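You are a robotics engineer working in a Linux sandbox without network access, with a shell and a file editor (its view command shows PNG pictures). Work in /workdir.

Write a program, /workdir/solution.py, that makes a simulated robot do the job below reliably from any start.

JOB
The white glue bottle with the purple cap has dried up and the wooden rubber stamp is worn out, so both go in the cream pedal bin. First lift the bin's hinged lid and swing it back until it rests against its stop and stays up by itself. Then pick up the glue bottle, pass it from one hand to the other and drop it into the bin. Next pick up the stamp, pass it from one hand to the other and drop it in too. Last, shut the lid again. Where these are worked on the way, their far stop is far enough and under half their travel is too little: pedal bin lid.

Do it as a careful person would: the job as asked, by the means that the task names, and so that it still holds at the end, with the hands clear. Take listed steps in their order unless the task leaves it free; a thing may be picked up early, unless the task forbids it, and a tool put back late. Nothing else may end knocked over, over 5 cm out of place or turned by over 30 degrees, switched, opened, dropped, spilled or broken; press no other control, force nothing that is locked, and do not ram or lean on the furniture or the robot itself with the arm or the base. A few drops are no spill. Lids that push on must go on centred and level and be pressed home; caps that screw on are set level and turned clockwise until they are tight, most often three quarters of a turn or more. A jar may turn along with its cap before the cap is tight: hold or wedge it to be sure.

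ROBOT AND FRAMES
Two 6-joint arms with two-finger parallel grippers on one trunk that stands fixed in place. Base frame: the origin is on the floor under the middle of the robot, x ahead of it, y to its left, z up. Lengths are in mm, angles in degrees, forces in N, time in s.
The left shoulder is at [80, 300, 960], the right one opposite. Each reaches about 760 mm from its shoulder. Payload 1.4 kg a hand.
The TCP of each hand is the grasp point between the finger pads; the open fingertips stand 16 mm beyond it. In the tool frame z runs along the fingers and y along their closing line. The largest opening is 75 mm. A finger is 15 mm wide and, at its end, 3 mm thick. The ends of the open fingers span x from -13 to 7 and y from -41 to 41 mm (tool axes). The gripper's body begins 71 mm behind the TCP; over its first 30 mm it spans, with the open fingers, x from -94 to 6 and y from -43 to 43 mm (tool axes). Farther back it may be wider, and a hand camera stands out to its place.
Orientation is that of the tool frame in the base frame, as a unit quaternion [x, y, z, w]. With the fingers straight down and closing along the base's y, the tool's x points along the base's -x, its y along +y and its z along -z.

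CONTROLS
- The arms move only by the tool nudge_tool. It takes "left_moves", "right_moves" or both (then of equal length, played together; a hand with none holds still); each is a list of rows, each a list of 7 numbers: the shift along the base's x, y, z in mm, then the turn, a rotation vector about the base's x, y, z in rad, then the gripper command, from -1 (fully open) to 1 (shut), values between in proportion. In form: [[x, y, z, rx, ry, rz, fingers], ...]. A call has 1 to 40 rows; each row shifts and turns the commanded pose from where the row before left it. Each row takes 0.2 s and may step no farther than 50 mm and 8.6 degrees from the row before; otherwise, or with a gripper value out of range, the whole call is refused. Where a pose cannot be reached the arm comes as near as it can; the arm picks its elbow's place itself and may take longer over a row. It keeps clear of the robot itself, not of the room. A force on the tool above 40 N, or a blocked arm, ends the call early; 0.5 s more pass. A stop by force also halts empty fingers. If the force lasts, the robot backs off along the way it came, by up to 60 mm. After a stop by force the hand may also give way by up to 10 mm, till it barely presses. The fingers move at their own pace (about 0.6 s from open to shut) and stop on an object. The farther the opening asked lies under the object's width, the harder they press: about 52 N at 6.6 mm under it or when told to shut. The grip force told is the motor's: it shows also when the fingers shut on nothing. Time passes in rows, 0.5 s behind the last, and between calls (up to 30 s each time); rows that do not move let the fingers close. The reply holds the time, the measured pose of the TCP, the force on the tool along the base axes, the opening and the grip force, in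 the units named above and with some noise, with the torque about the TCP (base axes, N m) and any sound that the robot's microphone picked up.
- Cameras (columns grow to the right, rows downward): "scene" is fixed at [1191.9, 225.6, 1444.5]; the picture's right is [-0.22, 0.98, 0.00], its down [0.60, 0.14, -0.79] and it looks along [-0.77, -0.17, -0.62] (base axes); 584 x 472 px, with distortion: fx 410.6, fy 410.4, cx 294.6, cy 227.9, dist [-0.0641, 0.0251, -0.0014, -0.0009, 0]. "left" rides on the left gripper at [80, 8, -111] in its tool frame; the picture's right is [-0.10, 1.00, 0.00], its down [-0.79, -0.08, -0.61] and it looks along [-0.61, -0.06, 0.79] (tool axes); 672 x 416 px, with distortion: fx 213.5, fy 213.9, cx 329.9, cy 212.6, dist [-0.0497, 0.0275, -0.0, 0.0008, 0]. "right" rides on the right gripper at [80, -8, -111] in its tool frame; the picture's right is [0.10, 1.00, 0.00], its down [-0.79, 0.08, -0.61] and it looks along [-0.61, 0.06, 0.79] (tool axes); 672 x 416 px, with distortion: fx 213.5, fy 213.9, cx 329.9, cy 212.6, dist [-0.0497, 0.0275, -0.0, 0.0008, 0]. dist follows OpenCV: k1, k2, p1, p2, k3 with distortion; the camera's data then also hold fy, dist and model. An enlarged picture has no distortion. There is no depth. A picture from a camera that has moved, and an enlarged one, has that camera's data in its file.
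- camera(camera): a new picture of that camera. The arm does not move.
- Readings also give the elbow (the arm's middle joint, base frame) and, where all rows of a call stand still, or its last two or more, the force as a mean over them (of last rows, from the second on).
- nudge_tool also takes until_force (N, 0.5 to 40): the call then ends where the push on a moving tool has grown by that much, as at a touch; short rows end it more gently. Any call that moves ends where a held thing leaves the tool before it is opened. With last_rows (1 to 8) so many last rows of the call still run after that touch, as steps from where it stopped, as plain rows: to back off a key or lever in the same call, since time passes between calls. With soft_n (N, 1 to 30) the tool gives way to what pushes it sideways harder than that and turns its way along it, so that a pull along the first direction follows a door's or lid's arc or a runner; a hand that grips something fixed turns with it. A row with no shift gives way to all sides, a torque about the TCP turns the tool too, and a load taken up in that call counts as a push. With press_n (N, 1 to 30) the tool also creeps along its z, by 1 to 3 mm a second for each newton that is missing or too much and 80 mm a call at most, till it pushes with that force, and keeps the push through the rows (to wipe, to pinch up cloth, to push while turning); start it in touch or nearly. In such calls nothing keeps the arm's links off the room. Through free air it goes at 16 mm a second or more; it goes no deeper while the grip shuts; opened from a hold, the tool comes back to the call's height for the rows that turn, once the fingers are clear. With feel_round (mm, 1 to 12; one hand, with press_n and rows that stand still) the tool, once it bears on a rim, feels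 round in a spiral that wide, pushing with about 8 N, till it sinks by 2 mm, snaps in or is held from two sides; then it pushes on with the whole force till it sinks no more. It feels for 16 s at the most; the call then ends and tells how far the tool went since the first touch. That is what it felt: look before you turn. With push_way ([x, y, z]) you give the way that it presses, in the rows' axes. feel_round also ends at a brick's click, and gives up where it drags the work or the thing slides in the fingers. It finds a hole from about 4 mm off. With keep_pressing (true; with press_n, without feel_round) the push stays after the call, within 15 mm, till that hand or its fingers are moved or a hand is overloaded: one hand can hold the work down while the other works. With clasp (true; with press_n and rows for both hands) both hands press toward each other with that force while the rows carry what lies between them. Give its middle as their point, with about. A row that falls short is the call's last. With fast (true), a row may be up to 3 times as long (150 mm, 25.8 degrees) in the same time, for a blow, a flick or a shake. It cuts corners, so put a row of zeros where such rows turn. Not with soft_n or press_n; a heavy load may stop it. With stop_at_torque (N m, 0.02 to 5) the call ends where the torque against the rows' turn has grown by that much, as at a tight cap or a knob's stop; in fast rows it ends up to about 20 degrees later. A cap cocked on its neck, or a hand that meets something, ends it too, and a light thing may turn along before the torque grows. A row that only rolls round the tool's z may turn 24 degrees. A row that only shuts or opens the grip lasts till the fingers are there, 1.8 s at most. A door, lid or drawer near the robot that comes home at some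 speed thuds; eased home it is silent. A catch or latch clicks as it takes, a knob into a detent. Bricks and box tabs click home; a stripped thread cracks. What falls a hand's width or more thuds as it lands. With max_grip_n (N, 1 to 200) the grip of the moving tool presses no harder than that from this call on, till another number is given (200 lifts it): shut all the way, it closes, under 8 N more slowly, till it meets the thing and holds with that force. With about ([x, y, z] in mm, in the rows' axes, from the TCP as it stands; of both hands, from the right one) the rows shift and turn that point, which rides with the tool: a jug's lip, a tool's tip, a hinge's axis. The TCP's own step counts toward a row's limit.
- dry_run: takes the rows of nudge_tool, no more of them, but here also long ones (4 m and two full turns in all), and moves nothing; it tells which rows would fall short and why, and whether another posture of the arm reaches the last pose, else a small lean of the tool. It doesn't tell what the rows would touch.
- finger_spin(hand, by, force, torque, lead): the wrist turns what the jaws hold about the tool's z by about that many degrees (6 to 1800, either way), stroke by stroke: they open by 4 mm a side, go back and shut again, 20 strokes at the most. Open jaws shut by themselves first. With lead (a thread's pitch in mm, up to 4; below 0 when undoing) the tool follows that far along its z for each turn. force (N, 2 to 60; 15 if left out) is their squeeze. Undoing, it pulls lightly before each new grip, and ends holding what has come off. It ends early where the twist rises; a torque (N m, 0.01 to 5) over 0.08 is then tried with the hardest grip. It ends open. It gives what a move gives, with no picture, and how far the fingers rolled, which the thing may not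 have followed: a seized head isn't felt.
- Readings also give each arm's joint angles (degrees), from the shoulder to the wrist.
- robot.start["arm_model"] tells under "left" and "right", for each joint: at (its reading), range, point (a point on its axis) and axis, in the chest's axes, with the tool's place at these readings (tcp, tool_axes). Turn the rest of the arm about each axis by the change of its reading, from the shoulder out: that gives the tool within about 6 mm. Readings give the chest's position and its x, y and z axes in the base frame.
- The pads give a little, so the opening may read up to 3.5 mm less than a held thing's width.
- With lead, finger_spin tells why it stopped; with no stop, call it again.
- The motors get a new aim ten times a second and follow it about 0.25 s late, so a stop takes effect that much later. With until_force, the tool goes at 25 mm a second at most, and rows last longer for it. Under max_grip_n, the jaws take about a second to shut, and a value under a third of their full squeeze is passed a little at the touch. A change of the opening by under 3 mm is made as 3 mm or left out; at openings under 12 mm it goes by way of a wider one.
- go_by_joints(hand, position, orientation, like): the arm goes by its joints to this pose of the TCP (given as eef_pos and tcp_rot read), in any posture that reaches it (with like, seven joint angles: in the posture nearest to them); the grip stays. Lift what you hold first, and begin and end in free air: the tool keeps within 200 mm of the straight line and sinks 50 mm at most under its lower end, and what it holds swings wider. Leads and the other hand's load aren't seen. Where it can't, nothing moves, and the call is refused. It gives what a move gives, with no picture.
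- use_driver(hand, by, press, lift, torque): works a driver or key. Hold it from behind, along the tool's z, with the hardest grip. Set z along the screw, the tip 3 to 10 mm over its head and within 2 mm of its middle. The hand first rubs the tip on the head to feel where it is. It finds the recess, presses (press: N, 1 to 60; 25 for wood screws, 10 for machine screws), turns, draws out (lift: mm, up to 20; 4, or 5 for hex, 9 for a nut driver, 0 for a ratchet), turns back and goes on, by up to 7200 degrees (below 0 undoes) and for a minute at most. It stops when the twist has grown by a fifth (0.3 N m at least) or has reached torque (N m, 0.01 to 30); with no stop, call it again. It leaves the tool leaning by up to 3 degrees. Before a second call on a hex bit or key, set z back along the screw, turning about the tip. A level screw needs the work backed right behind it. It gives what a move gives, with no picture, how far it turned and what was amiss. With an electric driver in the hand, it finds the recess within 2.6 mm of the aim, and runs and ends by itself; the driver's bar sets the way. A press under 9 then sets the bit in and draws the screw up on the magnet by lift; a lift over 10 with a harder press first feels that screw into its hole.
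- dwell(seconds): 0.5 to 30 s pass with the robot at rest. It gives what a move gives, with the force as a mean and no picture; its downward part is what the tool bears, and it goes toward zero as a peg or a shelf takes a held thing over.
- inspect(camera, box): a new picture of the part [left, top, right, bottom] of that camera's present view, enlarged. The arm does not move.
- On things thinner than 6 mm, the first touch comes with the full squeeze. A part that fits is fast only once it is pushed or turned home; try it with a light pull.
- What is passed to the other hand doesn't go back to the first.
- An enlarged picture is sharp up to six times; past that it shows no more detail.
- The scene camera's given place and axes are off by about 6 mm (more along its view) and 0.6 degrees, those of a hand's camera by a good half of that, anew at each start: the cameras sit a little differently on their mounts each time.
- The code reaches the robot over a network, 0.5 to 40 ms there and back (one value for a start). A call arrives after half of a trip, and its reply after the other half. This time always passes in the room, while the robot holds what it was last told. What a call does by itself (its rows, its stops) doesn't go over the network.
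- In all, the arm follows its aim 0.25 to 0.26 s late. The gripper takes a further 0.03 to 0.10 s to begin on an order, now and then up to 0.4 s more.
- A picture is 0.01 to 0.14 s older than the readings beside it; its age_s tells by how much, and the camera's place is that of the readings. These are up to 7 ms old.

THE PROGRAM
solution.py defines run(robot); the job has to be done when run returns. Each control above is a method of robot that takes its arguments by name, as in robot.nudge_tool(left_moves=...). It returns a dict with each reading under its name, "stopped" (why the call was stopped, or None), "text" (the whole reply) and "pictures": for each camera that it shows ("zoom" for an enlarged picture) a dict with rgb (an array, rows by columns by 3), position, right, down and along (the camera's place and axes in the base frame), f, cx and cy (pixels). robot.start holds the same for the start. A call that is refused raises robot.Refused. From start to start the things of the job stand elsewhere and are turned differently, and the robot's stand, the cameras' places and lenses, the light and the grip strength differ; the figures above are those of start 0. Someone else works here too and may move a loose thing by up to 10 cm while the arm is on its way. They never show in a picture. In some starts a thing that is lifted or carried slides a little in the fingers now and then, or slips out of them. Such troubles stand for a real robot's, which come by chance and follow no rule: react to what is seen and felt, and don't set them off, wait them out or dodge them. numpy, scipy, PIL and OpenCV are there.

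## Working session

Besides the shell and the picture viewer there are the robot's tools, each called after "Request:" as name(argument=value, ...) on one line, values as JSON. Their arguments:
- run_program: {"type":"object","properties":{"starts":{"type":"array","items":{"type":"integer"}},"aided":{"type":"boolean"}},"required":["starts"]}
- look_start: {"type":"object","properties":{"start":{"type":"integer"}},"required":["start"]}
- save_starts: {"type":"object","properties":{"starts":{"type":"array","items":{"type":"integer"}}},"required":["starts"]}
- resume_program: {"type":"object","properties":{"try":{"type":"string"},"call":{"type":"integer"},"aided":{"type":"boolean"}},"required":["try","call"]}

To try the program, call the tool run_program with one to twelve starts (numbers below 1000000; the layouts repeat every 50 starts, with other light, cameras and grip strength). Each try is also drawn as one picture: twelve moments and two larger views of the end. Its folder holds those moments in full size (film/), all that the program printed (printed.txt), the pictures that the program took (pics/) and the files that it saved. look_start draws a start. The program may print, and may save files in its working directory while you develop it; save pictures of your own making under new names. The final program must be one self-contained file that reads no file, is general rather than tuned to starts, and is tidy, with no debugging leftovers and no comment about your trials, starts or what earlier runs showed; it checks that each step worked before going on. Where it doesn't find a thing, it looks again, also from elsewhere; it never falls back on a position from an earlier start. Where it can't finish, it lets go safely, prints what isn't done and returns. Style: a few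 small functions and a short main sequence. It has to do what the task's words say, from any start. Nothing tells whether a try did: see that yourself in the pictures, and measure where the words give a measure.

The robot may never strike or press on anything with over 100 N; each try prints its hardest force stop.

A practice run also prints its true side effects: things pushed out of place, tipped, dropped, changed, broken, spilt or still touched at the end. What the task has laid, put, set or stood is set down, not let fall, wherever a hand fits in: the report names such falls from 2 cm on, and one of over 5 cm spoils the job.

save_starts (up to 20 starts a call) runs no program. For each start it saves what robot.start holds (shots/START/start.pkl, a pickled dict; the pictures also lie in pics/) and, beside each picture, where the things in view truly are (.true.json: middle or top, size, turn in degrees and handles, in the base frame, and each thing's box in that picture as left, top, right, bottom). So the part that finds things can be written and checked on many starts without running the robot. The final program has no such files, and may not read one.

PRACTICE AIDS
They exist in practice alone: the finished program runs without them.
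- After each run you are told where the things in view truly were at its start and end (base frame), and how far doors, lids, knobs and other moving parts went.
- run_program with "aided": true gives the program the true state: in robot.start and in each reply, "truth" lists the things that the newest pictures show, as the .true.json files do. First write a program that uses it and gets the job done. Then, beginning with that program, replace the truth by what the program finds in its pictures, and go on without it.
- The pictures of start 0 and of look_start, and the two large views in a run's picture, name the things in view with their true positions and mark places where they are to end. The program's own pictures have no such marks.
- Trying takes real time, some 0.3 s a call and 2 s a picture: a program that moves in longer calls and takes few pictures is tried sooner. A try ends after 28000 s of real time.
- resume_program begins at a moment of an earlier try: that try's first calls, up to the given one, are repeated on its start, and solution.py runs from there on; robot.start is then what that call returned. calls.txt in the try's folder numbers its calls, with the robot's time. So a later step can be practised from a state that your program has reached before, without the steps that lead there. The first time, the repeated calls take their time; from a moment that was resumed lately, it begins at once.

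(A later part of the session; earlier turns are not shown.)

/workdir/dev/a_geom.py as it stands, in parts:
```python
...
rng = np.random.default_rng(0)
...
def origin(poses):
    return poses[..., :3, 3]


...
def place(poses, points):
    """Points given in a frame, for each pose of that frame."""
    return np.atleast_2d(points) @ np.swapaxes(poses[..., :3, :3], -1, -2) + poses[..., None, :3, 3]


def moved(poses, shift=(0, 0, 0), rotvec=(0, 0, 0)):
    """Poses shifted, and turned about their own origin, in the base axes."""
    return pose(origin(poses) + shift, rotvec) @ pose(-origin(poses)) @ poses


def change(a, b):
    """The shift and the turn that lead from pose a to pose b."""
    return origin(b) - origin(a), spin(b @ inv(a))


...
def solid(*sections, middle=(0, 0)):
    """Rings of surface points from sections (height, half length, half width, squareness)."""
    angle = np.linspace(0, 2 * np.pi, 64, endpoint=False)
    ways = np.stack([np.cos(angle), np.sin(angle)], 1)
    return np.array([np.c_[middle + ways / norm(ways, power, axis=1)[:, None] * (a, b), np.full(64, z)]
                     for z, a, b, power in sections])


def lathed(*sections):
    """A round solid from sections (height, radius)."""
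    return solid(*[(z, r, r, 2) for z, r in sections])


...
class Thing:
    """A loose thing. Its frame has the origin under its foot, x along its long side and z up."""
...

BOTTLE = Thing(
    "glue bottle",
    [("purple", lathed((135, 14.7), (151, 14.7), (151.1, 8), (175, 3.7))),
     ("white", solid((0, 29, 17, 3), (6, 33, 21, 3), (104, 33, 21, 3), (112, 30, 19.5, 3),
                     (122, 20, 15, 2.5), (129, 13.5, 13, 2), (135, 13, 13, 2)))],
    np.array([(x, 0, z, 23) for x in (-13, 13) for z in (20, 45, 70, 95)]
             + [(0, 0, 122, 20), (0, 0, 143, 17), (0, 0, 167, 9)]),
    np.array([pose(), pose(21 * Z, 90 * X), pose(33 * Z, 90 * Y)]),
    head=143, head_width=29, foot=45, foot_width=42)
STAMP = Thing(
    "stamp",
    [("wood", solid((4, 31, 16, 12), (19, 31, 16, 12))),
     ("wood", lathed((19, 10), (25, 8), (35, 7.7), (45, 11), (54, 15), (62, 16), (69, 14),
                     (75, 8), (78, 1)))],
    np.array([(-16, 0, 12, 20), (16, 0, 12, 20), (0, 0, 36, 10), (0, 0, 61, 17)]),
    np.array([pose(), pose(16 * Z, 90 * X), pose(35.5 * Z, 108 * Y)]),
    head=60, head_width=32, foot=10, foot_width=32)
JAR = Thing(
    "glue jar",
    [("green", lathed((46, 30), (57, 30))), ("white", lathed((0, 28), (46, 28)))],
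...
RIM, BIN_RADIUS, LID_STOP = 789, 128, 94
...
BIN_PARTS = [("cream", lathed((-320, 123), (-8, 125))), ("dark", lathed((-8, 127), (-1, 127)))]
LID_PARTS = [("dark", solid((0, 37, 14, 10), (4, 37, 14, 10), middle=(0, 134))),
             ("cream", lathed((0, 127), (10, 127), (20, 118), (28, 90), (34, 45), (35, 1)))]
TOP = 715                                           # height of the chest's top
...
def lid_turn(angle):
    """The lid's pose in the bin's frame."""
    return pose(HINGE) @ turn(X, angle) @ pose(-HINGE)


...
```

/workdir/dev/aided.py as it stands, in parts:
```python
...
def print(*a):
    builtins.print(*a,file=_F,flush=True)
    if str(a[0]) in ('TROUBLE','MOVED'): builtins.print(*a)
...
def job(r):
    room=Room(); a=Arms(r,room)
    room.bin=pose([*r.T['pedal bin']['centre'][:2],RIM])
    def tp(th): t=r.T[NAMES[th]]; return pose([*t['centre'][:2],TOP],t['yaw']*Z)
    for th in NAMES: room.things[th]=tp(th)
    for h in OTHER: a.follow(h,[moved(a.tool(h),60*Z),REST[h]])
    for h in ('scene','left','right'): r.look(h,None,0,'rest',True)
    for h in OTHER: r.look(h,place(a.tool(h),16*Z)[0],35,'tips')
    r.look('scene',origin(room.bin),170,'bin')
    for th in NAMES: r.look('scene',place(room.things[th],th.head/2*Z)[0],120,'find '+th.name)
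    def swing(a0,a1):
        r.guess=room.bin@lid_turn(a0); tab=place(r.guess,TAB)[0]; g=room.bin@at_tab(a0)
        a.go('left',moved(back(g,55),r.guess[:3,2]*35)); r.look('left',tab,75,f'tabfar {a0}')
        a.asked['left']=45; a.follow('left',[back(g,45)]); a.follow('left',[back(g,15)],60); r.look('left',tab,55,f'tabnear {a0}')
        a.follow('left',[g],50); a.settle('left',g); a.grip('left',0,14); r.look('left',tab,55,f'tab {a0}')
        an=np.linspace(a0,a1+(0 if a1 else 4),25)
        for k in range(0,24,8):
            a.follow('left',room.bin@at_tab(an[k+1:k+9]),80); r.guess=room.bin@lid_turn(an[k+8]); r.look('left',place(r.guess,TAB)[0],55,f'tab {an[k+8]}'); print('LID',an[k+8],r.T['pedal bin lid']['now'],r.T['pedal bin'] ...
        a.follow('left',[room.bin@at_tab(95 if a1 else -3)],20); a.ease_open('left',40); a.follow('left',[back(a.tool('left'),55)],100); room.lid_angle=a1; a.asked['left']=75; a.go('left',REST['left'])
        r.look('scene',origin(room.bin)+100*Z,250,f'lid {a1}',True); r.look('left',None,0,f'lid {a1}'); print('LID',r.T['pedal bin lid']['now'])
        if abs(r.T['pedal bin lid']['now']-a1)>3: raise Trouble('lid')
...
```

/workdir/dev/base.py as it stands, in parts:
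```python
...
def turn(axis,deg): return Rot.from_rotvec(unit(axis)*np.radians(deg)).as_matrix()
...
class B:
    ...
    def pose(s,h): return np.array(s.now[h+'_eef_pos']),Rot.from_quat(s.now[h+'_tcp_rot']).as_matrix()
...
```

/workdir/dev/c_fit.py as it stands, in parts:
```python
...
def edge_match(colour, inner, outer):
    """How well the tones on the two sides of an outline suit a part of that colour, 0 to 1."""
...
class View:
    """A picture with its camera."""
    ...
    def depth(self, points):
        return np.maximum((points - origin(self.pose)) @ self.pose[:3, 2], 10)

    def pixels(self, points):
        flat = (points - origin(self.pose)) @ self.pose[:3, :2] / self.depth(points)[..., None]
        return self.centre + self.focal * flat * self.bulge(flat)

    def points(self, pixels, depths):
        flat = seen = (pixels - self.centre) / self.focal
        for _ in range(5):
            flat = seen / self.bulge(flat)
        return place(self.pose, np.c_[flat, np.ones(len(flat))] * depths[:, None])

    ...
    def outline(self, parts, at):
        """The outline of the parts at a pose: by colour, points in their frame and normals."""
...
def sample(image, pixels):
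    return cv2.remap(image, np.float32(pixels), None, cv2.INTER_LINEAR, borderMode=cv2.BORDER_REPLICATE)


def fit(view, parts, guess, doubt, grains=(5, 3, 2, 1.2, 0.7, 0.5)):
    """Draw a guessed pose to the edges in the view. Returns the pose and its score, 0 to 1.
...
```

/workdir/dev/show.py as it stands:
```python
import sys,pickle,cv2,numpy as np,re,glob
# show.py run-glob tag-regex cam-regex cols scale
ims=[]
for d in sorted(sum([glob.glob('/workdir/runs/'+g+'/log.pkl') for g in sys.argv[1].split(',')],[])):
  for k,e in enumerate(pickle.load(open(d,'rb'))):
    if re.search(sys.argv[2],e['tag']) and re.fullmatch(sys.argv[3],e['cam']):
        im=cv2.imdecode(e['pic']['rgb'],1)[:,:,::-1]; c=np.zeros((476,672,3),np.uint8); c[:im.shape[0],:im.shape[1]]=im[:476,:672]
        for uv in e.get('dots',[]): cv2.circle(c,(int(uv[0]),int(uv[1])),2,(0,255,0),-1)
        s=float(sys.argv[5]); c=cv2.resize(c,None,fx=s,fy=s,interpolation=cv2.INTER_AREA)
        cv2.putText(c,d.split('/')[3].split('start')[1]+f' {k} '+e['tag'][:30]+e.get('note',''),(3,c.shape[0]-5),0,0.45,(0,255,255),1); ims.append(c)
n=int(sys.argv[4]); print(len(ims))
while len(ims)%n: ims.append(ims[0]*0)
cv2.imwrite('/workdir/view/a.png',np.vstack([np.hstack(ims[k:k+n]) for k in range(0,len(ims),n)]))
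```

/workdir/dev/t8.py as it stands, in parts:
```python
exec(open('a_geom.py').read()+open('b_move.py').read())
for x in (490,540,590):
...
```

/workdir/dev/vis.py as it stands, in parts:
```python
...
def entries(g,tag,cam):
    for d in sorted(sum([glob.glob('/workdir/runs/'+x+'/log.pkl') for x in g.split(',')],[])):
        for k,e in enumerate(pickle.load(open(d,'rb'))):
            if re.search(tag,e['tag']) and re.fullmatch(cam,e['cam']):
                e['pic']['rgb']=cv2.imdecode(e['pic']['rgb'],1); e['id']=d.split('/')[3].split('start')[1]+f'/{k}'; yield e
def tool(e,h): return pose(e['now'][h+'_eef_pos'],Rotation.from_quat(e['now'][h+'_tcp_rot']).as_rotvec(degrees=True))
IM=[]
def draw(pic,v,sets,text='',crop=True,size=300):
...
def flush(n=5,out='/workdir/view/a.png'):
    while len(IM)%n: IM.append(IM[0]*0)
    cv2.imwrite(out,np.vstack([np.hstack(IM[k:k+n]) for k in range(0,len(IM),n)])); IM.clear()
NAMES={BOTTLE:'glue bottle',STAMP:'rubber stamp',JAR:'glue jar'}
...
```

```bash
cd /workdir/runs && tail -12 007_start1/dbg.txt | cut -c1-260; echo; sed -n 1,24p 007_start5/dbg.txt | cut -c1-200
```

```text
    left 13 t 131.2 [335.5, 381.9, 1020.5] F [2.5, -0.2, 0.3] gap 74.9 75.1 0.3  
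    left 15 t 134.8 [472.1, 87.9, 1081.8] F [-4.1, 5.3, -2.9] gap 74.9 75.1 0.1  
    left 5 t 136.4 [484.7, 118.8, 1073.5] F [2.3, -3.1, 0.9] gap 44.8 75.1 0.1  
    left 6 t 138.2 [504.2, 127.2, 1067.4] F [-3.5, 1.6, -2.0] gap 44.8 75.1 0.1  
    left 6 t 140.0 [522.3, 123.6, 1057.7] F [-4.6, 2.1, -1.6] gap 44.8 75.1 0.1  
    left 2 t 143.1 [525.3, 121.4, 1060.1] F [-0.6, -0.2, -0.2] gap 13.7 75.1 10.0  
    left 12 t 146.1 [525.9, 258.9, 1034.1] F [3.2, -2.6, 2.4] gap 13.0 75.1 14.3  
LID 64.0 62.9 [539.0, 269.0, 612.0]
    left 12 t 147.6 [521.1, 305.3, 1008.1] F [-1.4, 0.5, 3.0] gap 4.9 75.1 35.9 stopped in row 5 (left hand): the held thing left the tool; the commanded pose is now the measured one ['stopped in row 5 (left hand): the held thing left the tool; the commanded p
TROUBLE the left arm was stopped: stopped in row 5 (left hand): the held thing left the tool; the commanded pose is now the measured one
{'name': 'glue bottle', 'centre': [544.0, 293.0, 496.0], 'size': [66.0, 42.0, 175.0], 'yaw': 176.0, 'tilt': 90, 'foot_top_z': [461.0, 532.0]}
{'name': 'rubber stamp', 'centre': [538.0, 179.0, 486.0], 'size': [62.0, 32.0, 78.0], 'yaw': -11.0, 'tilt': 109, 'foot_top_z': [445.0, 528.0]}

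    left 12 t 3.0 [330.1, 380.3, 1009.6] F [1.2, -1.4, -0.5] gap 75.0 75.0 0.0  
    right 10 t 5.5 [379.4, -330.1, 1039.3] F [5.3, 0.3, 3.6] gap 75.0 75.0 0.0  
    left 14 t 9.3 [428.2, 341.1, 842.1] F [-1.1, 0.4, 2.7] gap 75.0 75.0 0.0  
    left 5 t 10.9 [433.2, 333.4, 807.7] F [-2.2, 0.4, 3.5] gap 45.0 75.0 0.0  
    left 6 t 12.6 [459.8, 320.5, 795.6] F [-1.8, 0.2, 1.8] gap 45.0 75.0 0.0  
    left 5 t 14.2 [471.3, 313.0, 789.3] F [-1.2, 0.9, 2.8] gap 45.0 75.0 0.2  
    left 2 t 17.3 [476.6, 313.4, 798.3] F [-0.8, 1.5, 2.1] gap 13.2 75.0 11.8  
    left 12 t 20.3 [475.6, 280.0, 927.0] F [3.1, 3.6, -2.3] gap 6.3 75.0 13.7  
LID 31.333333333333332 27.7 [489.0, 170.0, 612.0]
    left 13 t 23.5 [478.6, 165.1, 1040.4] F [0.1, 2.8, 0.3] gap 6.3 75.0 12.4  
LID 62.666666666666664 61.4 [489.0, 170.0, 612.0]
    left 13 t 26.6 [475.0, 14.4, 1068.7] F [-0.4, 5.8, 2.3] gap 6.3 75.0 13.4  
LID 94.0 93.6 [489.0, 170.0, 612.0]
    left 7 t 28.6 [476.2, 13.4, 1067.6] F [5.5, -2.6, 8.1] gap 5.7 75.0 10.7  
    left 9 t 31.2 [456.9, 22.8, 1029.2] F [0.0, 0.5, 0.9] gap 40.2 75.0 0.1  
    left 6 t 32.9 [412.4, 17.3, 1046.3] F [0.8, 0.0, -1.6] gap 40.2 75.0 0.0  
    left 16 t 36.7 [328.4, 380.7, 1021.1] F [0.8, 0.3, 2.0] gap 75.0 75.0 0.0  
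LID 90.4
TROUBLE lid
{'name': 'glue bottle', 'centre': [377.0, -280.0, 802.0], 'size': [66.0, 42.0, 175.0], 'yaw': -85.0, 'tilt': 0, 'foot_top_z': [715.0, 890.0]}
{'name': 'rubber stamp', 'centre': [464.0, -448.0, 754.0], 'size': [62.0, 32.0, 78.0], 'yaw': -163.0, 'tilt': 0, 'foot_top_z': [715.0, 793.0]}
```

```bash
cd /workdir/dev && cat > v2.py <<'E'
exec(open('vis.py').read())
for e in entries(sys.argv[1],sys.argv[2],'.*z'):
    th=[t for t in NAMES if e['tag'].endswith(t.name)][0]; t=e['truth'][NAMES[th]]
    g=e['guess'] if e['cam']!='scenez' else pose([*t['centre'][:2],TOP],t['yaw']*Z)
    v=View(e['pic']); t0=time.time(); at,s=fit(v,th.parts,g,(12,12,.1,.1,.1,10) if e['cam']=='scenez' else (8,8,8,3,3,8))
    print(e['id'],e['tag'],round(s,2),*change(g,at),round(time.time()-t0,2)); draw(e['pic'],v,[(th.parts,at,G)],e['id']+e['tag'],size=int(sys.argv[4]))
flush(int(sys.argv[3]))
E
python3 v2.py '007_start4,007_start6' '^(find|hover|offer) glue b' 3 450
```

```text
4/6 find glue bottle 0.41 [-7.6 11.7 -0.0] [-0.0  0.0 -6.0] 0.19
4/19 hover glue bottle 0.51 [ -2.2 -13.2 -18.3] [-2.0  6.1 -0.0] 0.2
4/22 offer glue bottle 0.41 [ -3.5 -17.8  -6.0] [-7.1  0.1 -3.4] 0.16
6/6 find glue bottle 0.35 [12.5 12.7 -0.0] [-0.0 -0.0 -4.3] 0.2
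6/19 hover glue bottle 0.57 [ -0.6  -1.3 -15.4] [-0.6  3.3 -0.0] 0.24
6/22 offer glue bottle 0.35 [12.2 -1.4 -4.5] [ 5.7 -3.4  4.3] 0.18
```

View /workdir/view/a.png

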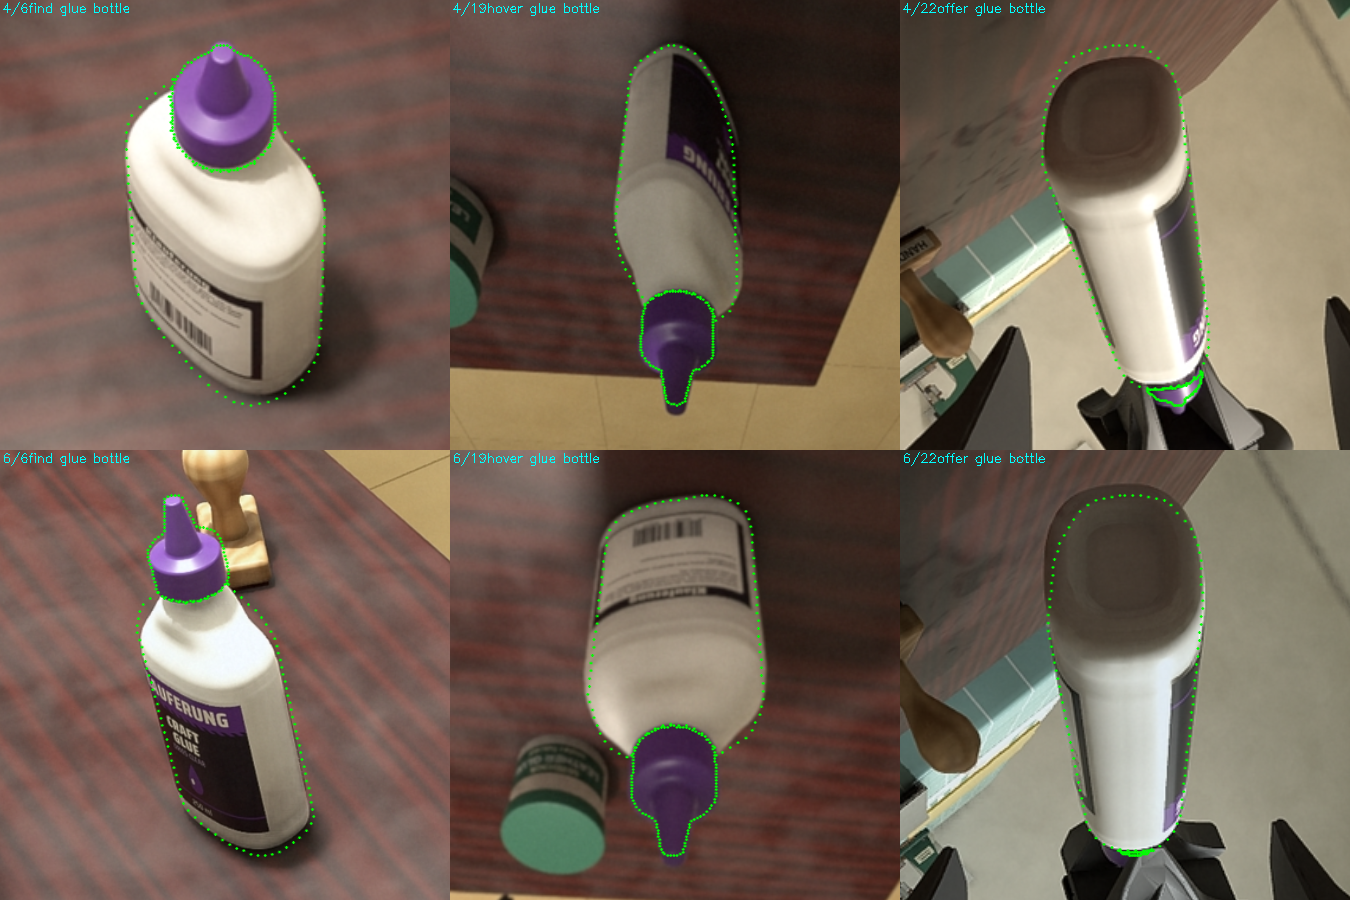

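```bash
cd /workdir/dev && python3 v2.py '007_start4,007_start6' '^(find|hover|held|offer) stamp' 4 370
```

```text
4/7 find stamp 0.43 [-12.3  11.2  -0.0] [-0.0 -0.0 -0.1] 0.12
4/27 hover stamp 0.55 [-0.2 11.0 -5.5] [2.2 5.9 2.9] 0.12
4/29 held stamp 0.54 [ 9.4 13.9 -6.8] [ 5.6 -2.1 -5.5] 0.11
4/30 offer stamp 0.62 [  3.3 -10.8  -1.0] [-0.4 -3.8 -8.3] 0.1
6/7 find stamp 0.43 [14.0 12.5 -0.0] [-0.0 -0.0 -3.3] 0.13
6/27 hover stamp 0.52 [-5.3 -4.6 -6.0] [-1.3  5.6 -4.9] 0.11
6/29 held stamp 0.54 [-1.8  4.3  0.8] [4.6 1.8 1.0] 0.12
6/30 offer stamp 0.55 [15.8 -8.4 -9.4] [ 2.2 -0.7 -4.7] 0.11
```

View /workdir/view/a.png

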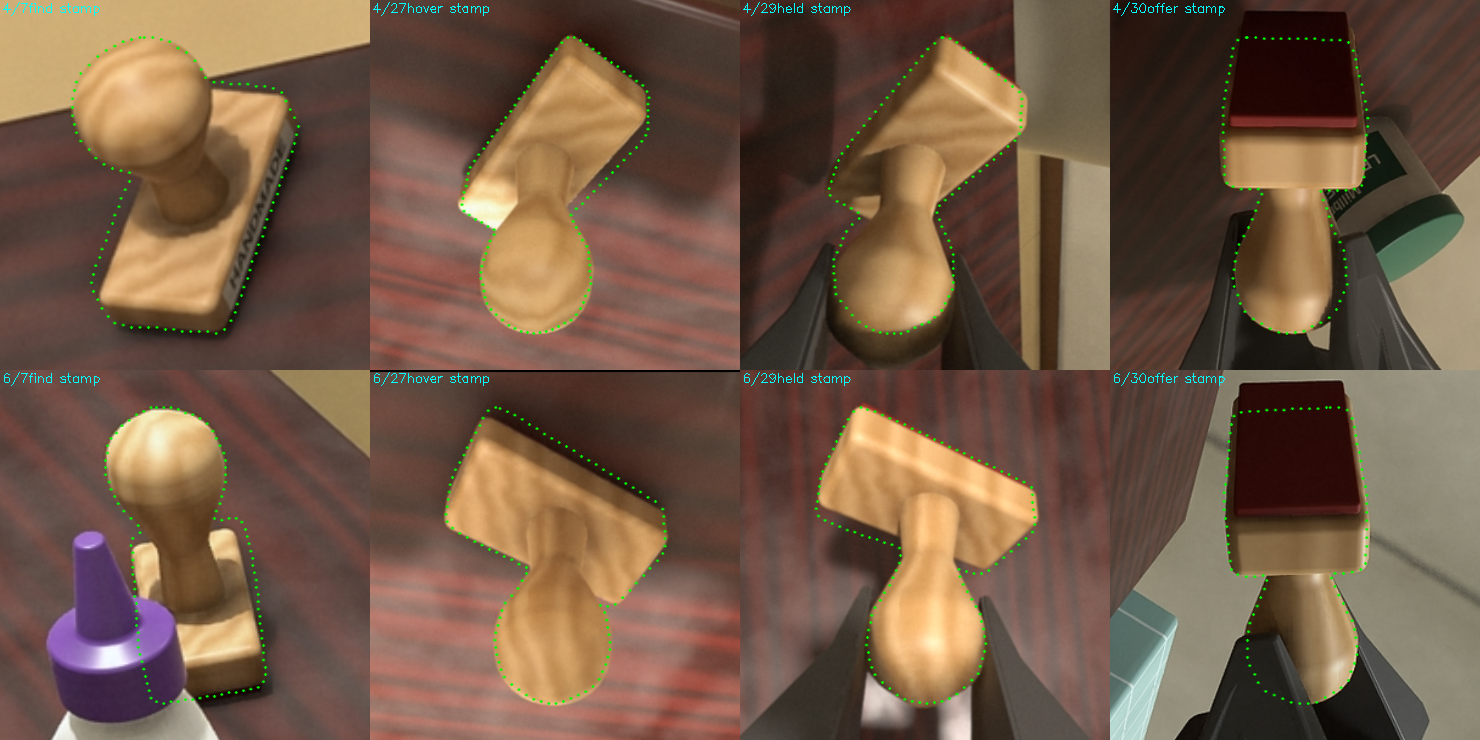

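```bash
cd /workdir/dev && cat > refit.py <<'E'
exec(open('vis.py').read())
cv2.setNumThreads(1)
name=sys.argv[1]
if name=='stamp':
    th=STAMP
    P=dict(rz=4,ra=29,rb=12.5,bb=14.5,bz=19,bp=12,r0=8.5,r1=7.5,r2=8,r3=11.5,r4=14.8,r5=15.7,r6=13.6,r7=8.5)
    def mk(p): return [("wood", solid((p['rz'],31,p['bb'],p['bp']),(p['bz'],31,p['bb'],p['bp']))),
      ("wood",lathed((p['bz'],p['r0']),(27,p['r1']),(35,p['r2']),(46,p['r3']),(55,p['r4']),(63,p['r5']),(70,p['r6']),(75.5,p['r7']),(78,1))),
      ("dark",solid((0,p['ra'],p['rb'],30),(p['rz'],p['ra'],p['rb'],30)))]
else:
    th=BOTTLE
    P=dict(c0=135,c1=150,cr=14.7,c2=154,cn=7,ct=3.5,a0=29,b0=17,z1=6,pw=3,z2=100,a3=30,b3=19,a4=20,b4=14,a5=13,b5=12.5,rn=12.5)
    def mk(p): return [("purple", lathed((p['c0'],p['cr']),(p['c1'],p['cr']),(p['c2'],p['cn']),(175,p['ct']))),
     ("white", solid((0,p['a0'],p['b0'],p['pw']),(p['z1'],33,21,p['pw']),(p['z2'],33,21,p['pw']),(110,p['a3'],p['b3'],p['pw']),(120,p['a4'],p['b4'],2.5),(128,p['a5'],p['b5'],2),(p['c0'],p['rn'],p['rn'],2)))]
D=[]
for e in entries('007*,006*',f'^(find|hover|atgrasp|held|offer|take) {th.name}','.*z'):
    t=e['truth'][NAMES[th]]; sc=e['cam']=='scenez'
    if not sc and rng.random()<.45: continue
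    g=e['guess'] if not sc else pose([*t['centre'][:2],TOP],t['yaw']*Z)
    v=View(e['pic']); w=max(1.2,0.6*v.focal[0]/v.depth(origin(g)))
    D.append(dict(v=v,g=g,d=(12,12,3,.3,.3,5) if sc else (8,8,8,3,3,6),w=w,t=cv2.blur(cv2.blur(v.tones,(int(w)|1,)*2),(int(1.4*w+1)|1,)*2)))
print(len(D))
J=np.r_[np.zeros((1,6)),rng.normal(size=(80,6))*(.7,.7,.7,.3,.3,.7)]
def total(p):
    parts=mk(p); s=0
    for d in D:
        v=d['v']; m=[np.zeros((len(J),1))]
        for c,pts,n in v.outline(parts,d['at']):
            px=v.pixels(place(d['near'],pts)); m.append(edge_match(c,*(sample(d['t'],px+k*d['w']*n) for k in (-1,1))))
        s+=np.sort(np.hstack(m).mean(1))[-3:].mean()
    return s/len(D)
t0=time.time()
for it in range(9):
    for d in D:
        d['at']=max([fit(d['v'],mk(P),d['g'],d['d'])]+([fit(d['v'],mk(P),d['at'],np.array(d['d'])/4,(1.5,1,.6))] if it else []),key=lambda r:r[1])[0]
        d['near']=moved(d['at'],J[:,:3],J[:,3:])
    b=total(P)
    for k in P:
        st=(1 if it<3 else .5)*(.2 if k=='pw' else 3 if k in('bp','z2') else .4 if k in ('cr','r5','ct') else 1)
        for sg in (-1,1):
            ok=False
            for _ in range(3):
                q=dict(P); q[k]+=sg*st; s=total(q)
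                if s<=b: break
                P,b,ok=q,s,True
            if ok: break
    print(it,round(b,4),round(time.time()-t0),{k:round(x,1) for k,x in P.items()},flush=True)
    if time.time()-t0>480: break
E
export OMP_NUM_THREADS=1 OPENBLAS_NUM_THREADS=1; python3 refit.py stamp > /tmp/rs.txt 2>&1 & OMP_NUM_THREADS=1 python3 refit.py bottle > /tmp/rb.txt 2>&1; wait; cat /tmp/rs.txt /tmp/rb.txt | tr -d "'"
```

```text
48
0 0.626 19 {rz: 5, ra: 28, rb: 12.5, bb: 14.5, bz: 17, bp: 18, r0: 5.5, r1: 7.5, r2: 7, r3: 11.5, r4: 14.8, r5: 16.1, r6: 13.6, r7: 8.5}
1 0.6495 41 {rz: 5, ra: 28, rb: 12.5, bb: 14.5, bz: 17, bp: 21, r0: 5.5, r1: 7.5, r2: 7, r3: 11.5, r4: 14.8, r5: 16.1, r6: 13.6, r7: 7.5}
2 0.6519 60 {rz: 5, ra: 28, rb: 12.5, bb: 14.5, bz: 16, bp: 21, r0: 5.5, r1: 7.5, r2: 7, r3: 11.5, r4: 14.8, r5: 15.7, r6: 13.6, r7: 7.5}
3 0.6621 78 {rz: 5, ra: 28, rb: 12.5, bb: 14.5, bz: 16, bp: 21, r0: 5.5, r1: 8.0, r2: 7, r3: 11.5, r4: 15.3, r5: 15.7, r6: 13.6, r7: 7.0}
4 0.6634 98 {rz: 5, ra: 27.5, rb: 12.5, bb: 14.5, bz: 16, bp: 22.5, r0: 5.5, r1: 8.0, r2: 7, r3: 11.5, r4: 15.3, r5: 15.7, r6: 13.6, r7: 6.5}
5 0.6641 114 {rz: 5, ra: 27.5, rb: 12.5, bb: 14.5, bz: 16, bp: 21.0, r0: 5.0, r1: 8.0, r2: 7, r3: 11.5, r4: 15.3, r5: 15.7, r6: 13.6, r7: 6.5}
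6 0.6636 139 {rz: 5, ra: 27.5, rb: 12.5, bb: 14.5, bz: 16, bp: 21.0, r0: 5.0, r1: 8.0, r2: 7, r3: 11.5, r4: 15.3, r5: 15.7, r6: 13.6, r7: 6.5}
7 0.665 157 {rz: 5, ra: 27.5, rb: 12.5, bb: 14.5, bz: 16, bp: 19.5, r0: 5.0, r1: 8.5, r2: 7, r3: 11.5, r4: 15.3, r5: 15.7, r6: 13.6, r7: 6.5}
8 0.6625 178 {rz: 5, ra: 27.5, rb: 12.5, bb: 14.5, bz: 16, bp: 19.5, r0: 6.0, r1: 8.0, r2: 7, r3: 11.5, r4: 15.3, r5: 15.7, r6: 13.6, r7: 6.5}
48
0 0.5131 19 {c0: 135, c1: 148, cr: 14.3, c2: 152, cn: 7, ct: 3.5, a0: 28, b0: 17, z1: 6, pw: 3, z2: 97, a3: 30, b3: 18, a4: 21, b4: 14, a5: 16, b5: 14.5, rn: 12.5}
1 0.5262 42 {c0: 135, c1: 149, cr: 14.3, c2: 151, cn: 7, ct: 3.1, a0: 28, b0: 17, z1: 6, pw: 3, z2: 94, a3: 30, b3: 17, a4: 20, b4: 15, a5: 16, b5: 14.5, rn: 12.5}
2 0.531 63 {c0: 135, c1: 149, cr: 14.3, c2: 152, cn: 7, ct: 3.1, a0: 27, b0: 15, z1: 6, pw: 3, z2: 94, a3: 30, b3: 17, a4: 18, b4: 15, a5: 16, b5: 14.5, rn: 9.5}
3 0.5345 81 {c0: 135, c1: 149, cr: 14.1, c2: 151.0, cn: 7, ct: 3.1, a0: 27, b0: 15, z1: 6, pw: 3, z2: 95.5, a3: 29.5, b3: 15.5, a4: 18, b4: 15.5, a5: 16, b5: 14.5, rn: 10.0}
4 0.5382 100 {c0: 135, c1: 149, cr: 14.1, c2: 151.0, cn: 7, ct: 3.1, a0: 27, b0: 15, z1: 6, pw: 2.9, z2: 97.0, a3: 29.0, b3: 14.5, a4: 18, b4: 15.5, a5: 16, b5: 14.5, rn: 10.0}
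5 0.5406 122 {c0: 135, c1: 149, cr: 14.1, c2: 151.0, cn: 7, ct: 3.1, a0: 27.5, b0: 14.0, z1: 6, pw: 2.9, z2: 97.0, a3: 29.0, b3: 15.0, a4: 17.5, b4: 15.5, a5: 15.5, b5: 14.0, rn: 10.0}
6 0.5405 147 {c0: 135, c1: 149, cr: 14.1, c2: 151.0, cn: 7, ct: 3.1, a0: 27.5, b0: 13.5, z1: 6, pw: 2.9, z2: 97.0, a3: 29.0, b3: 15.0, a4: 18.5, b4: 15.5, a5: 15.5, b5: 14.0, rn: 9.0}
7 0.5405 170 {c0: 135, c1: 149, cr: 14.1, c2: 150.5, cn: 7, ct: 3.1, a0: 27.5, b0: 14.5, z1: 6, pw: 2.8, z2: 97.0, a3: 28.5, b3: 15.0, a4: 19.0, b4: 15.5, a5: 15.5, b5: 14.0, rn: 9.5}
8 0.5412 190 {c0: 135, c1: 149, cr: 14.1, c2: 151.0, cn: 7, ct: 3.1, a0: 27.5, b0: 13.5, z1: 6, pw: 2.8, z2: 97.0, a3: 28.5, b3: 15.0, a4: 18.5, b4: 15.5, a5: 15.5, b5: 13.5, rn: 9.5}
```

```bash
cd /workdir/dev && python3 - <<'E'
s=open('a_geom.py').read()
a=s.index('BOTTLE = Thing('); b=s.index('JAR = Thing(')
s=s[:a]+'''BOTTLE = Thing(
    "glue bottle",
    [("purple", lathed((135, 14.1), (149, 14.1), (151, 7), (175, 3.1))),
     ("white", solid((0, 27.5, 15, 2.8), (6, 33, 21, 2.8), (97, 33, 21, 2.8), (110, 28.5, 16.5, 2.8),
                     (120, 18.5, 15, 2.5), (128, 15, 13.5, 2), (135, 10, 10, 2)))],
    np.array([(x, 0, z, 23) for x in (-13, 13) for z in (20, 45, 70, 95)]
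             + [(0, 0, 122, 20), (0, 0, 143, 17), (0, 0, 167, 9)]),
    np.array([pose(), pose(21 * Z, 90 * X), pose(33 * Z, 90 * Y)]),
    head=142, head_width=29, foot=45, foot_width=42)
STAMP = Thing(
    "stamp",
    [("wood", solid((5, 31, 14.5, 20), (16, 31, 14.5, 20))),
     ("wood", lathed((16, 7), (27, 7.7), (35, 7), (46, 11.5), (55, 15.3), (63, 15.7), (70, 13.4),
                     (75.5, 7), (78, 1))),
     ("dark", solid((0, 28, 12.5, 30), (5, 28, 12.5, 30)))],
    np.array([(-16, 0, 12, 20), (16, 0, 12, 20), (0, 0, 36, 10), (0, 0, 61, 17)]),
    np.array([pose(), pose(15 * Z, 90 * X), pose(35.5 * Z, 108 * Y)]),
    head=60, head_width=32, foot=10, foot_width=30)
'''+s[b:]
open('a_geom.py','w').write(s)
E
python3 show.py '007_start4,007_start6,007_start7,007_start13' tips '.*z' 4 0.5; grep -h -A3 -i "rubber stamp" /workdir/runs/007*/report* 2>/dev/null | head -5; ls /workdir/runs/007_start4
```

```text
8
calls.txt
dbg.txt
film
film.png
log.pkl
pics
printed.txt
solution.py
```

View /workdir/view/a.png

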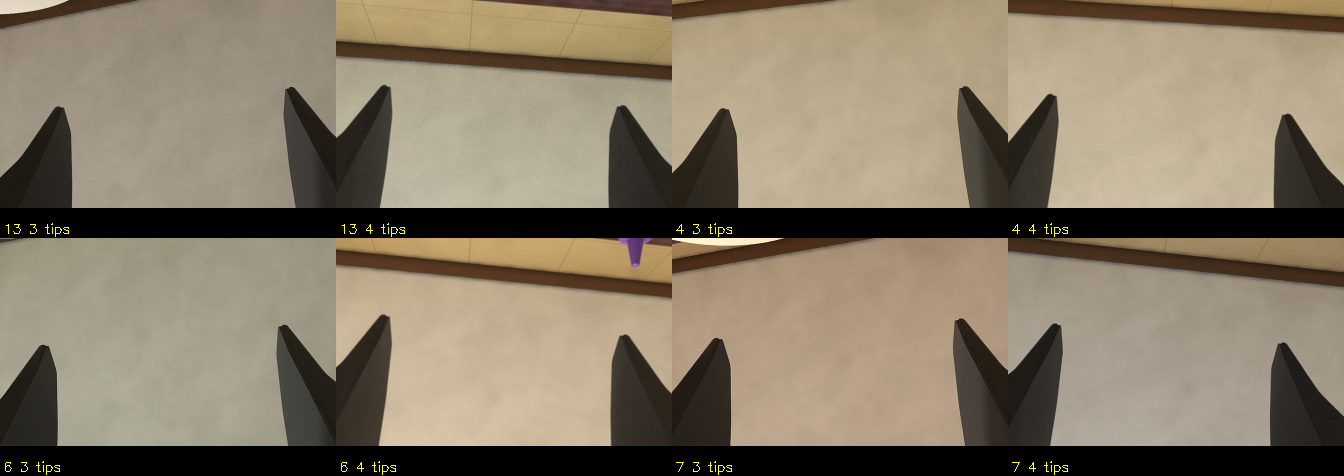

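```bash
cd /workdir/dev && cat > refit2.py <<'E'
exec(open('vis.py').read())
from scipy.optimize import minimize
P=dict(x0=2,x1=7,y1=40.5,x2=-13,x3=7,y2=46,y0=37.5)
def mk(p): return [("dark", np.array([[(x,s*y,z) for x in xs for y in ys] for z,xs,ys in ((16,(p['x0'],p['x1']),(37.5,p['y1'])),(-8,(p['x2'],p['x3']),(p['y0'],p['y2'])))])) for s in (-1,1)]
D=[]
for e in entries('007*,006*','tips','.*z'):
    v=View(e['pic']); g=tool(e,e['cam'][:-1]); w=max(1.2,0.4*v.focal[0]/v.depth(origin(g)))
    D.append(dict(e=e,v=v,g=g,d=(3,3,3,.3,.3,.3),w=w,t=cv2.blur(cv2.blur(v.tones,(int(w)|1,)*2),(int(1.4*w+1)|1,)*2)))
for d in D[:8]:
    at,s=fit(d['v'],mk(P),d['g'],d['d'],(2,1,.5,.3)); print(round(s,2),origin(inv(d['g'])@at)); draw(d['e']['pic'],d['v'],[(mk(P),at,G)],'',crop=False,size=370)
IM[:]=[i[70:300] for i in IM]
flush(4)
E
python3 refit2.py; cp ../view/a.png ../view/b.png; python3 show.py '007_start4,007_start1' '^(tabfar|tabnear|tab (0|94)$)' '.*z' 6 0.38
```

```text
0.37 [-2.7 -0.8  4.0]
0.34 [-4.8  0.3 10.6]
0.35 [0.9 0.3 4.2]
0.4 [-8.5  3.4  9.6]
0.36 [-3.6  0.6  1.3]
0.38 [-3.6  1.7  4.0]
0.34 [-8.6 -2.0  4.6]
0.39 [-5.7  0.2 10.0]
12
```

View /workdir/view/b.png

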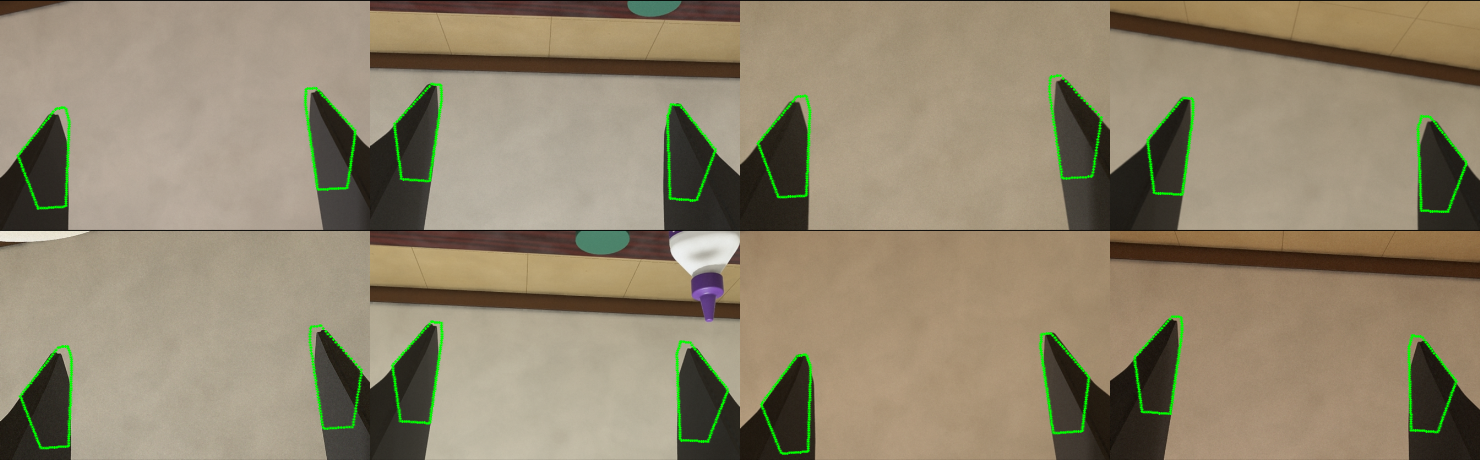

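View /workdir/view/a.png

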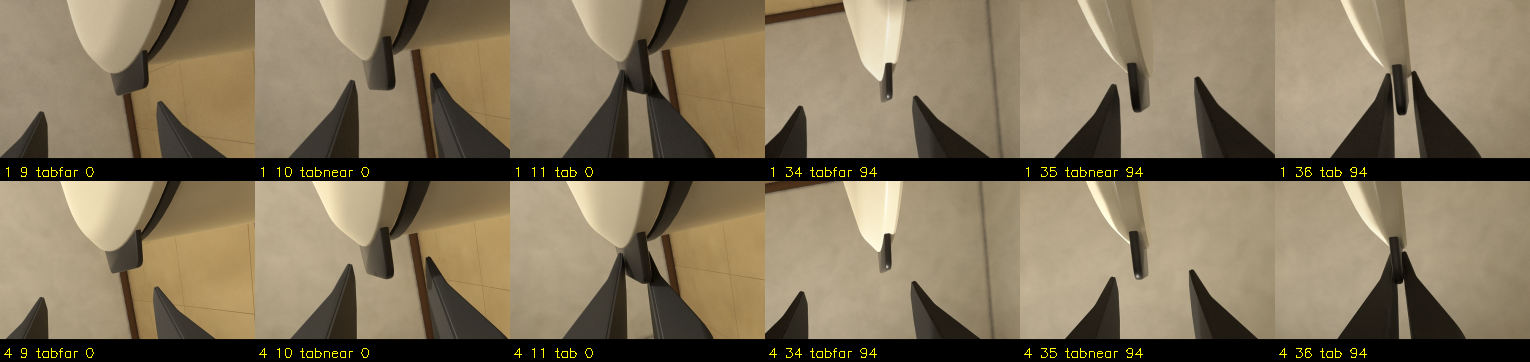

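```bash
cd /workdir/dev && cat > v3.py <<'E'
exec(open('vis.py').read())
R=[]
for e in entries('007*,006*','tips','.*z'):
    v=View(e['pic']); g=tool(e,e['cam'][:-1])
    light=cv2.blur(v.tones.mean(-1),(3,3))
    n,lab=cv2.connectedComponents(np.uint8(light<np.median(light)-0.5))
    px=v.pixels(place(g,[(5,-40,0),(5,40,0)])); tips=[]
    for p in px:
        yx=np.argwhere(lab>0); l=lab[tuple(yx[norm(yx[:,::-1]-p,axis=1).argmin()])]
        tips.append(np.argwhere(lab==l)[:30].mean(0)[::-1])
    tips=np.array(tips); nom=place(g,[(7,-39,16),(7,39,16)]); pts=v.points(tips,v.depth(nom))
    R.append(place(inv(g),pts).ravel()); 
R=np.array(R); print(R[::2].mean(0),R[1::2].mean(0),R.std(0),(R[:,4]-R[:,1]).round(1))
def bp(a): return BIN_PARTS+[(c,place(lid_turn(a),r)) for c,r in LID_PARTS]
for e in entries('007_start4,007_start6','^(bin|lid 94|rest|tabfar 0)','scenez|left|leftz'):
    if e['tag']=='rest' and e['cam']!='left': continue
    a=94 if '94' in e['tag'] else 0; g=pose([*e['truth']['pedal bin']['centre'][:2],RIM]); v=View(e['pic'])
    at,s=fit(v,bp(a),g,(12,12,5,.5,.5,2) if e['cam']=='scenez' else (12,12,12,3,3,3)); print(e['id'],e['tag'],round(s,2),*change(g,at)); draw(e['pic'],v,[(bp(a),at,G)],e['tag'],size=310)
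flush(5)
E
python3 v3.py
```

```text
[  5.6 -39.9  14.8   5.6  39.5  14.9] [  5.9 -39.5  15.2   5.9  38.6  15.2] [1.6 2.2 1.2 1.6 2.0 1.2] [80.1 74.7 81.3 75.1 81.4 79.7 75.9 76.3 82.9 79.7 77.6 79.5 78.8 78.7 79.2 80.5 76.6 79.9 80.4 78.7 78.5 79.9 80.2 80.4 81.4 75.6 77.9 74.5]
4/1 rest 0.72 [ 4.2 -1.8  3.7] [ 1.4 -2.0 -3.5]
4/5 bin 0.63 [-14.9  17.2 -10.6] [-0.2 -0.2  0.5]
4/9 tabfar 0 0.45 [-28.5   2.9   4.1] [ 2.5 -1.0 -3.2]
4/16 lid 94 0.6 [-15.3  16.3  -9.9] [ 0.3 -0.0  1.6]
4/17 lid 94 0.55 [ 17.4 -12.6   4.1] [ 0.8 -4.1 -1.5]
6/1 rest 0.74 [  1.2 -21.7 -18.3] [-1.1  1.4  0.3]
6/5 bin 0.63 [  2.7  -9.2 -22.4] [ 0.3 -0.4  0.8]
6/9 tabfar 0 0.44 [-17.2  -3.4   1.8] [-0.8  3.0 -1.0]
6/16 lid 94 0.47 [  3.4  -7.1 -16.6] [-0.2 -0.2  0.4]
6/17 lid 94 0.6 [  8.4 -28.2 -10.3] [-1.1  0.8 -1.9]
```

View /workdir/view/a.png

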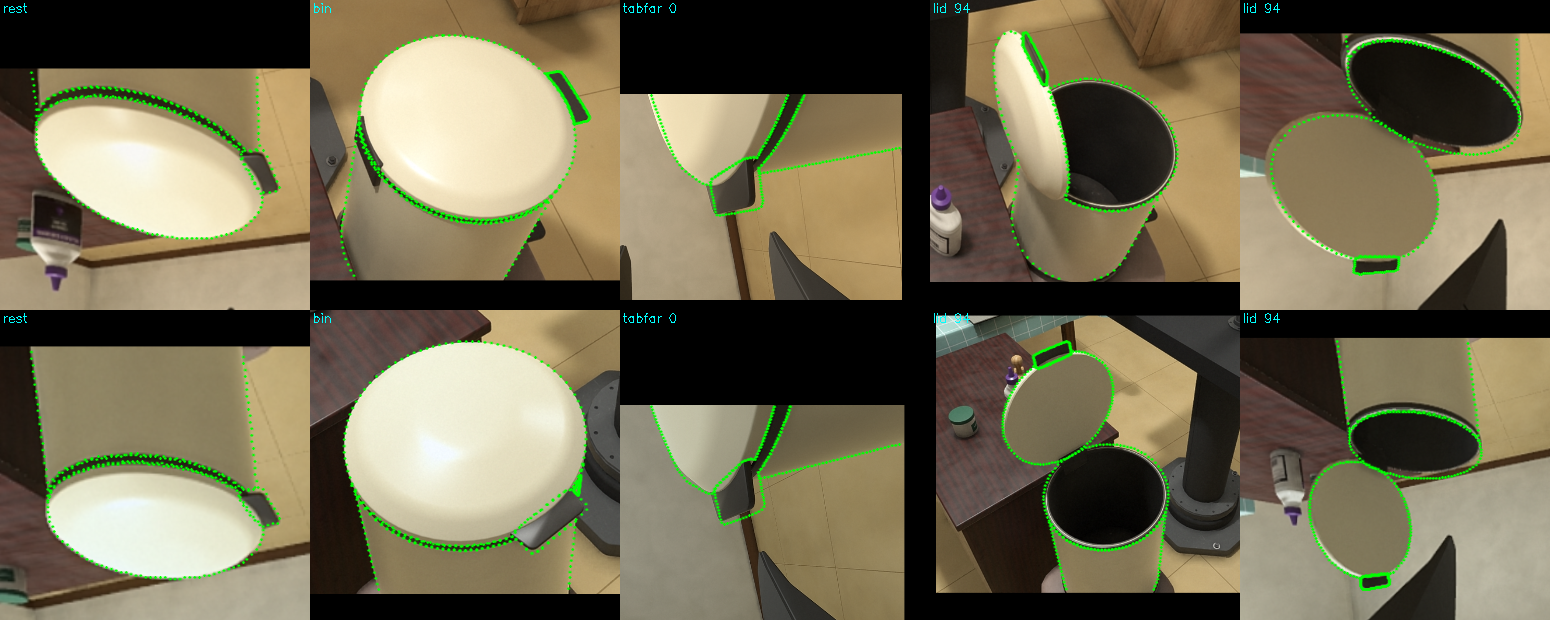

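```bash
cd /workdir/dev && cat > refit3.py <<'E'
exec(open('vis.py').read())
cv2.setNumThreads(1)
P=dict(ta=37,t1=148,tz0=0,tz1=4,tp=10,lz0=0,lz1=10,l2=118,z3=28,z4=34,rb0=123,rb1=125,rr=127,rz0=-8,rz1=-1,hy=-125,hz=0)
def mk(p,a):
    H=np.array([0,p['hy'],p['hz']]); L=pose(H)@turn(X,a)@pose(-H)
    lid=[("dark", solid((p['tz0'],p['ta'],14,p['tp']),(p['tz1'],p['ta'],14,p['tp']),middle=(0,p['t1']-14))),("cream", lathed((p['lz0'],127),(p['lz1'],127),(20,p['l2']),(p['z3'],90),(p['z4'],45),(p['z4']+1,1)))]
    return [("cream", lathed((-320,p['rb0']),(p['rz0'],p['rb1']))),("dark", lathed((p['rz0'],p['rr']),(p['rz1'],p['rr'])))]+[(c,place(L,r)) for c,r in lid]
D=[]
for e in entries('007*,006*','^(bin|lid 94|rest|tabfar|tabnear)','scenez|left|leftz'):
    sc=e['cam']=='scenez'
    if rng.random()<.5: continue
    a=e['truth']['pedal bin lid']['now']; g=pose([*e['truth']['pedal bin']['centre'][:2],RIM])
    v=View(e['pic']); w=max(1.2,0.6*v.focal[0]/v.depth(origin(g))); w=min(w,4)
    D.append(dict(a=a,v=v,g=g,d=(12,12,10,.5,.5,2) if sc else (12,12,12,3,3,3),w=w,t=cv2.blur(cv2.blur(v.tones,(int(w)|1,)*2),(int(1.4*w+1)|1,)*2)))
print(len(D),e['truth']['pedal bin'],e['truth']['pedal bin lid'])
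J=np.r_[np.zeros((1,6)),rng.normal(size=(80,6))*(.7,.7,.7,.2,.2,.2)]
def total(p):
    s=0
    for d in D:
        v=d['v']; m=[np.zeros((len(J),1))]
        for c,pts,n in v.outline(mk(p,d['a']),d['at']):
            px=v.pixels(place(d['near'],pts)); m.append(edge_match(c,*(sample(d['t'],px+k*d['w']*n) for k in (-1,1))))
        s+=np.sort(np.hstack(m).mean(1))[-3:].mean()
    return s/len(D)
t0=time.time()
for it in range(8):
    for d in D:
        d['at']=max([fit(d['v'],mk(P,d['a']),d['g'],d['d'])]+([fit(d['v'],mk(P,d['a']),d['at'],np.array(d['d'])/4,(1.5,1,.6))] if it else []),key=lambda r:r[1])[0]
        d['near']=moved(d['at'],J[:,:3],J[:,3:])
    b=total(P)
    for k in P:
        st=(1 if it<3 else .5)*(3 if k in('tp',) else 1)
        for sg in (-1,1):
            ok=False
            for _ in range(3):
                q=dict(P); q[k]+=sg*st; s=total(q)
                if s<=b: break
                P,b,ok=q,s,True
            if ok: break
    print(it,round(b,4),round(time.time()-t0),{k:round(x,1) for k,x in P.items()},flush=True)
    if time.time()-t0>450: break
E
OMP_NUM_THREADS=1 python3 refit3.py | tr -d "'"
```

```text
59 {name: pedal bin, centre: [539.0, 270.0, 612.0], size: [250.0, 250.0, 345.0], yaw: -179.0, tilt: 0, foot_top_z: [440.0, 785.0]} {name: pedal bin lid, centre: [541.0, 122.0, 914.0], handles: [[541.0, 125.0, 1050.0]], moves: turns, axis: [1.0, 0.02, 0.0], pivot: [541.0, 145.0, 789.0], now: 94.0, shut_open: [0.0, 94.0]}
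0 0.5568 29 {ta: 36, t1: 148, tz0: 0, tz1: 4, tp: 4, lz0: 1, lz1: 9, l2: 116, z3: 30, z4: 37, rb0: 123, rb1: 125, rr: 127, rz0: -8, rz1: -2, hy: -125, hz: 0}
1 0.5849 65 {ta: 36, t1: 148, tz0: 0, tz1: 4, tp: 4, lz0: 1, lz1: 9, l2: 116, z3: 30, z4: 40, rb0: 123, rb1: 125, rr: 127, rz0: -8, rz1: -2, hy: -125, hz: 0}
2 0.5871 104 {ta: 36, t1: 148, tz0: 0, tz1: 4, tp: 4, lz0: 1, lz1: 9, l2: 116, z3: 30, z4: 40, rb0: 123, rb1: 125, rr: 127, rz0: -8, rz1: -2, hy: -125, hz: 0}
3 0.5886 148 {ta: 36, t1: 148, tz0: 0, tz1: 4, tp: 4, lz0: 1, lz1: 9, l2: 116, z3: 30, z4: 40.5, rb0: 123, rb1: 124.5, rr: 127, rz0: -8, rz1: -2, hy: -125, hz: 0}
4 0.5902 186 {ta: 36, t1: 148, tz0: 0, tz1: 4, tp: 4, lz0: 1, lz1: 9, l2: 115.5, z3: 30, z4: 40.5, rb0: 123, rb1: 124.5, rr: 127, rz0: -8, rz1: -2.5, hy: -125, hz: 0}
5 0.5908 231 {ta: 36, t1: 148, tz0: 0, tz1: 4, tp: 4, lz0: 1, lz1: 9, l2: 115.5, z3: 30, z4: 40.5, rb0: 123, rb1: 124.5, rr: 127, rz0: -8, rz1: -3.0, hy: -125, hz: 0}
6 0.5905 273 {ta: 36, t1: 148, tz0: 0, tz1: 4, tp: 4, lz0: 1, lz1: 9, l2: 115.5, z3: 30, z4: 40.5, rb0: 123, rb1: 124.0, rr: 127, rz0: -8, rz1: -3.0, hy: -125, hz: 0}
7 0.5919 314 {ta: 36, t1: 148, tz0: 0, tz1: 4, tp: 4, lz0: 1, lz1: 8.5, l2: 115.5, z3: 30, z4: 40.5, rb0: 123.5, rb1: 124.0, rr: 127, rz0: -8, rz1: -3.0, hy: -125, hz: 0}
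```

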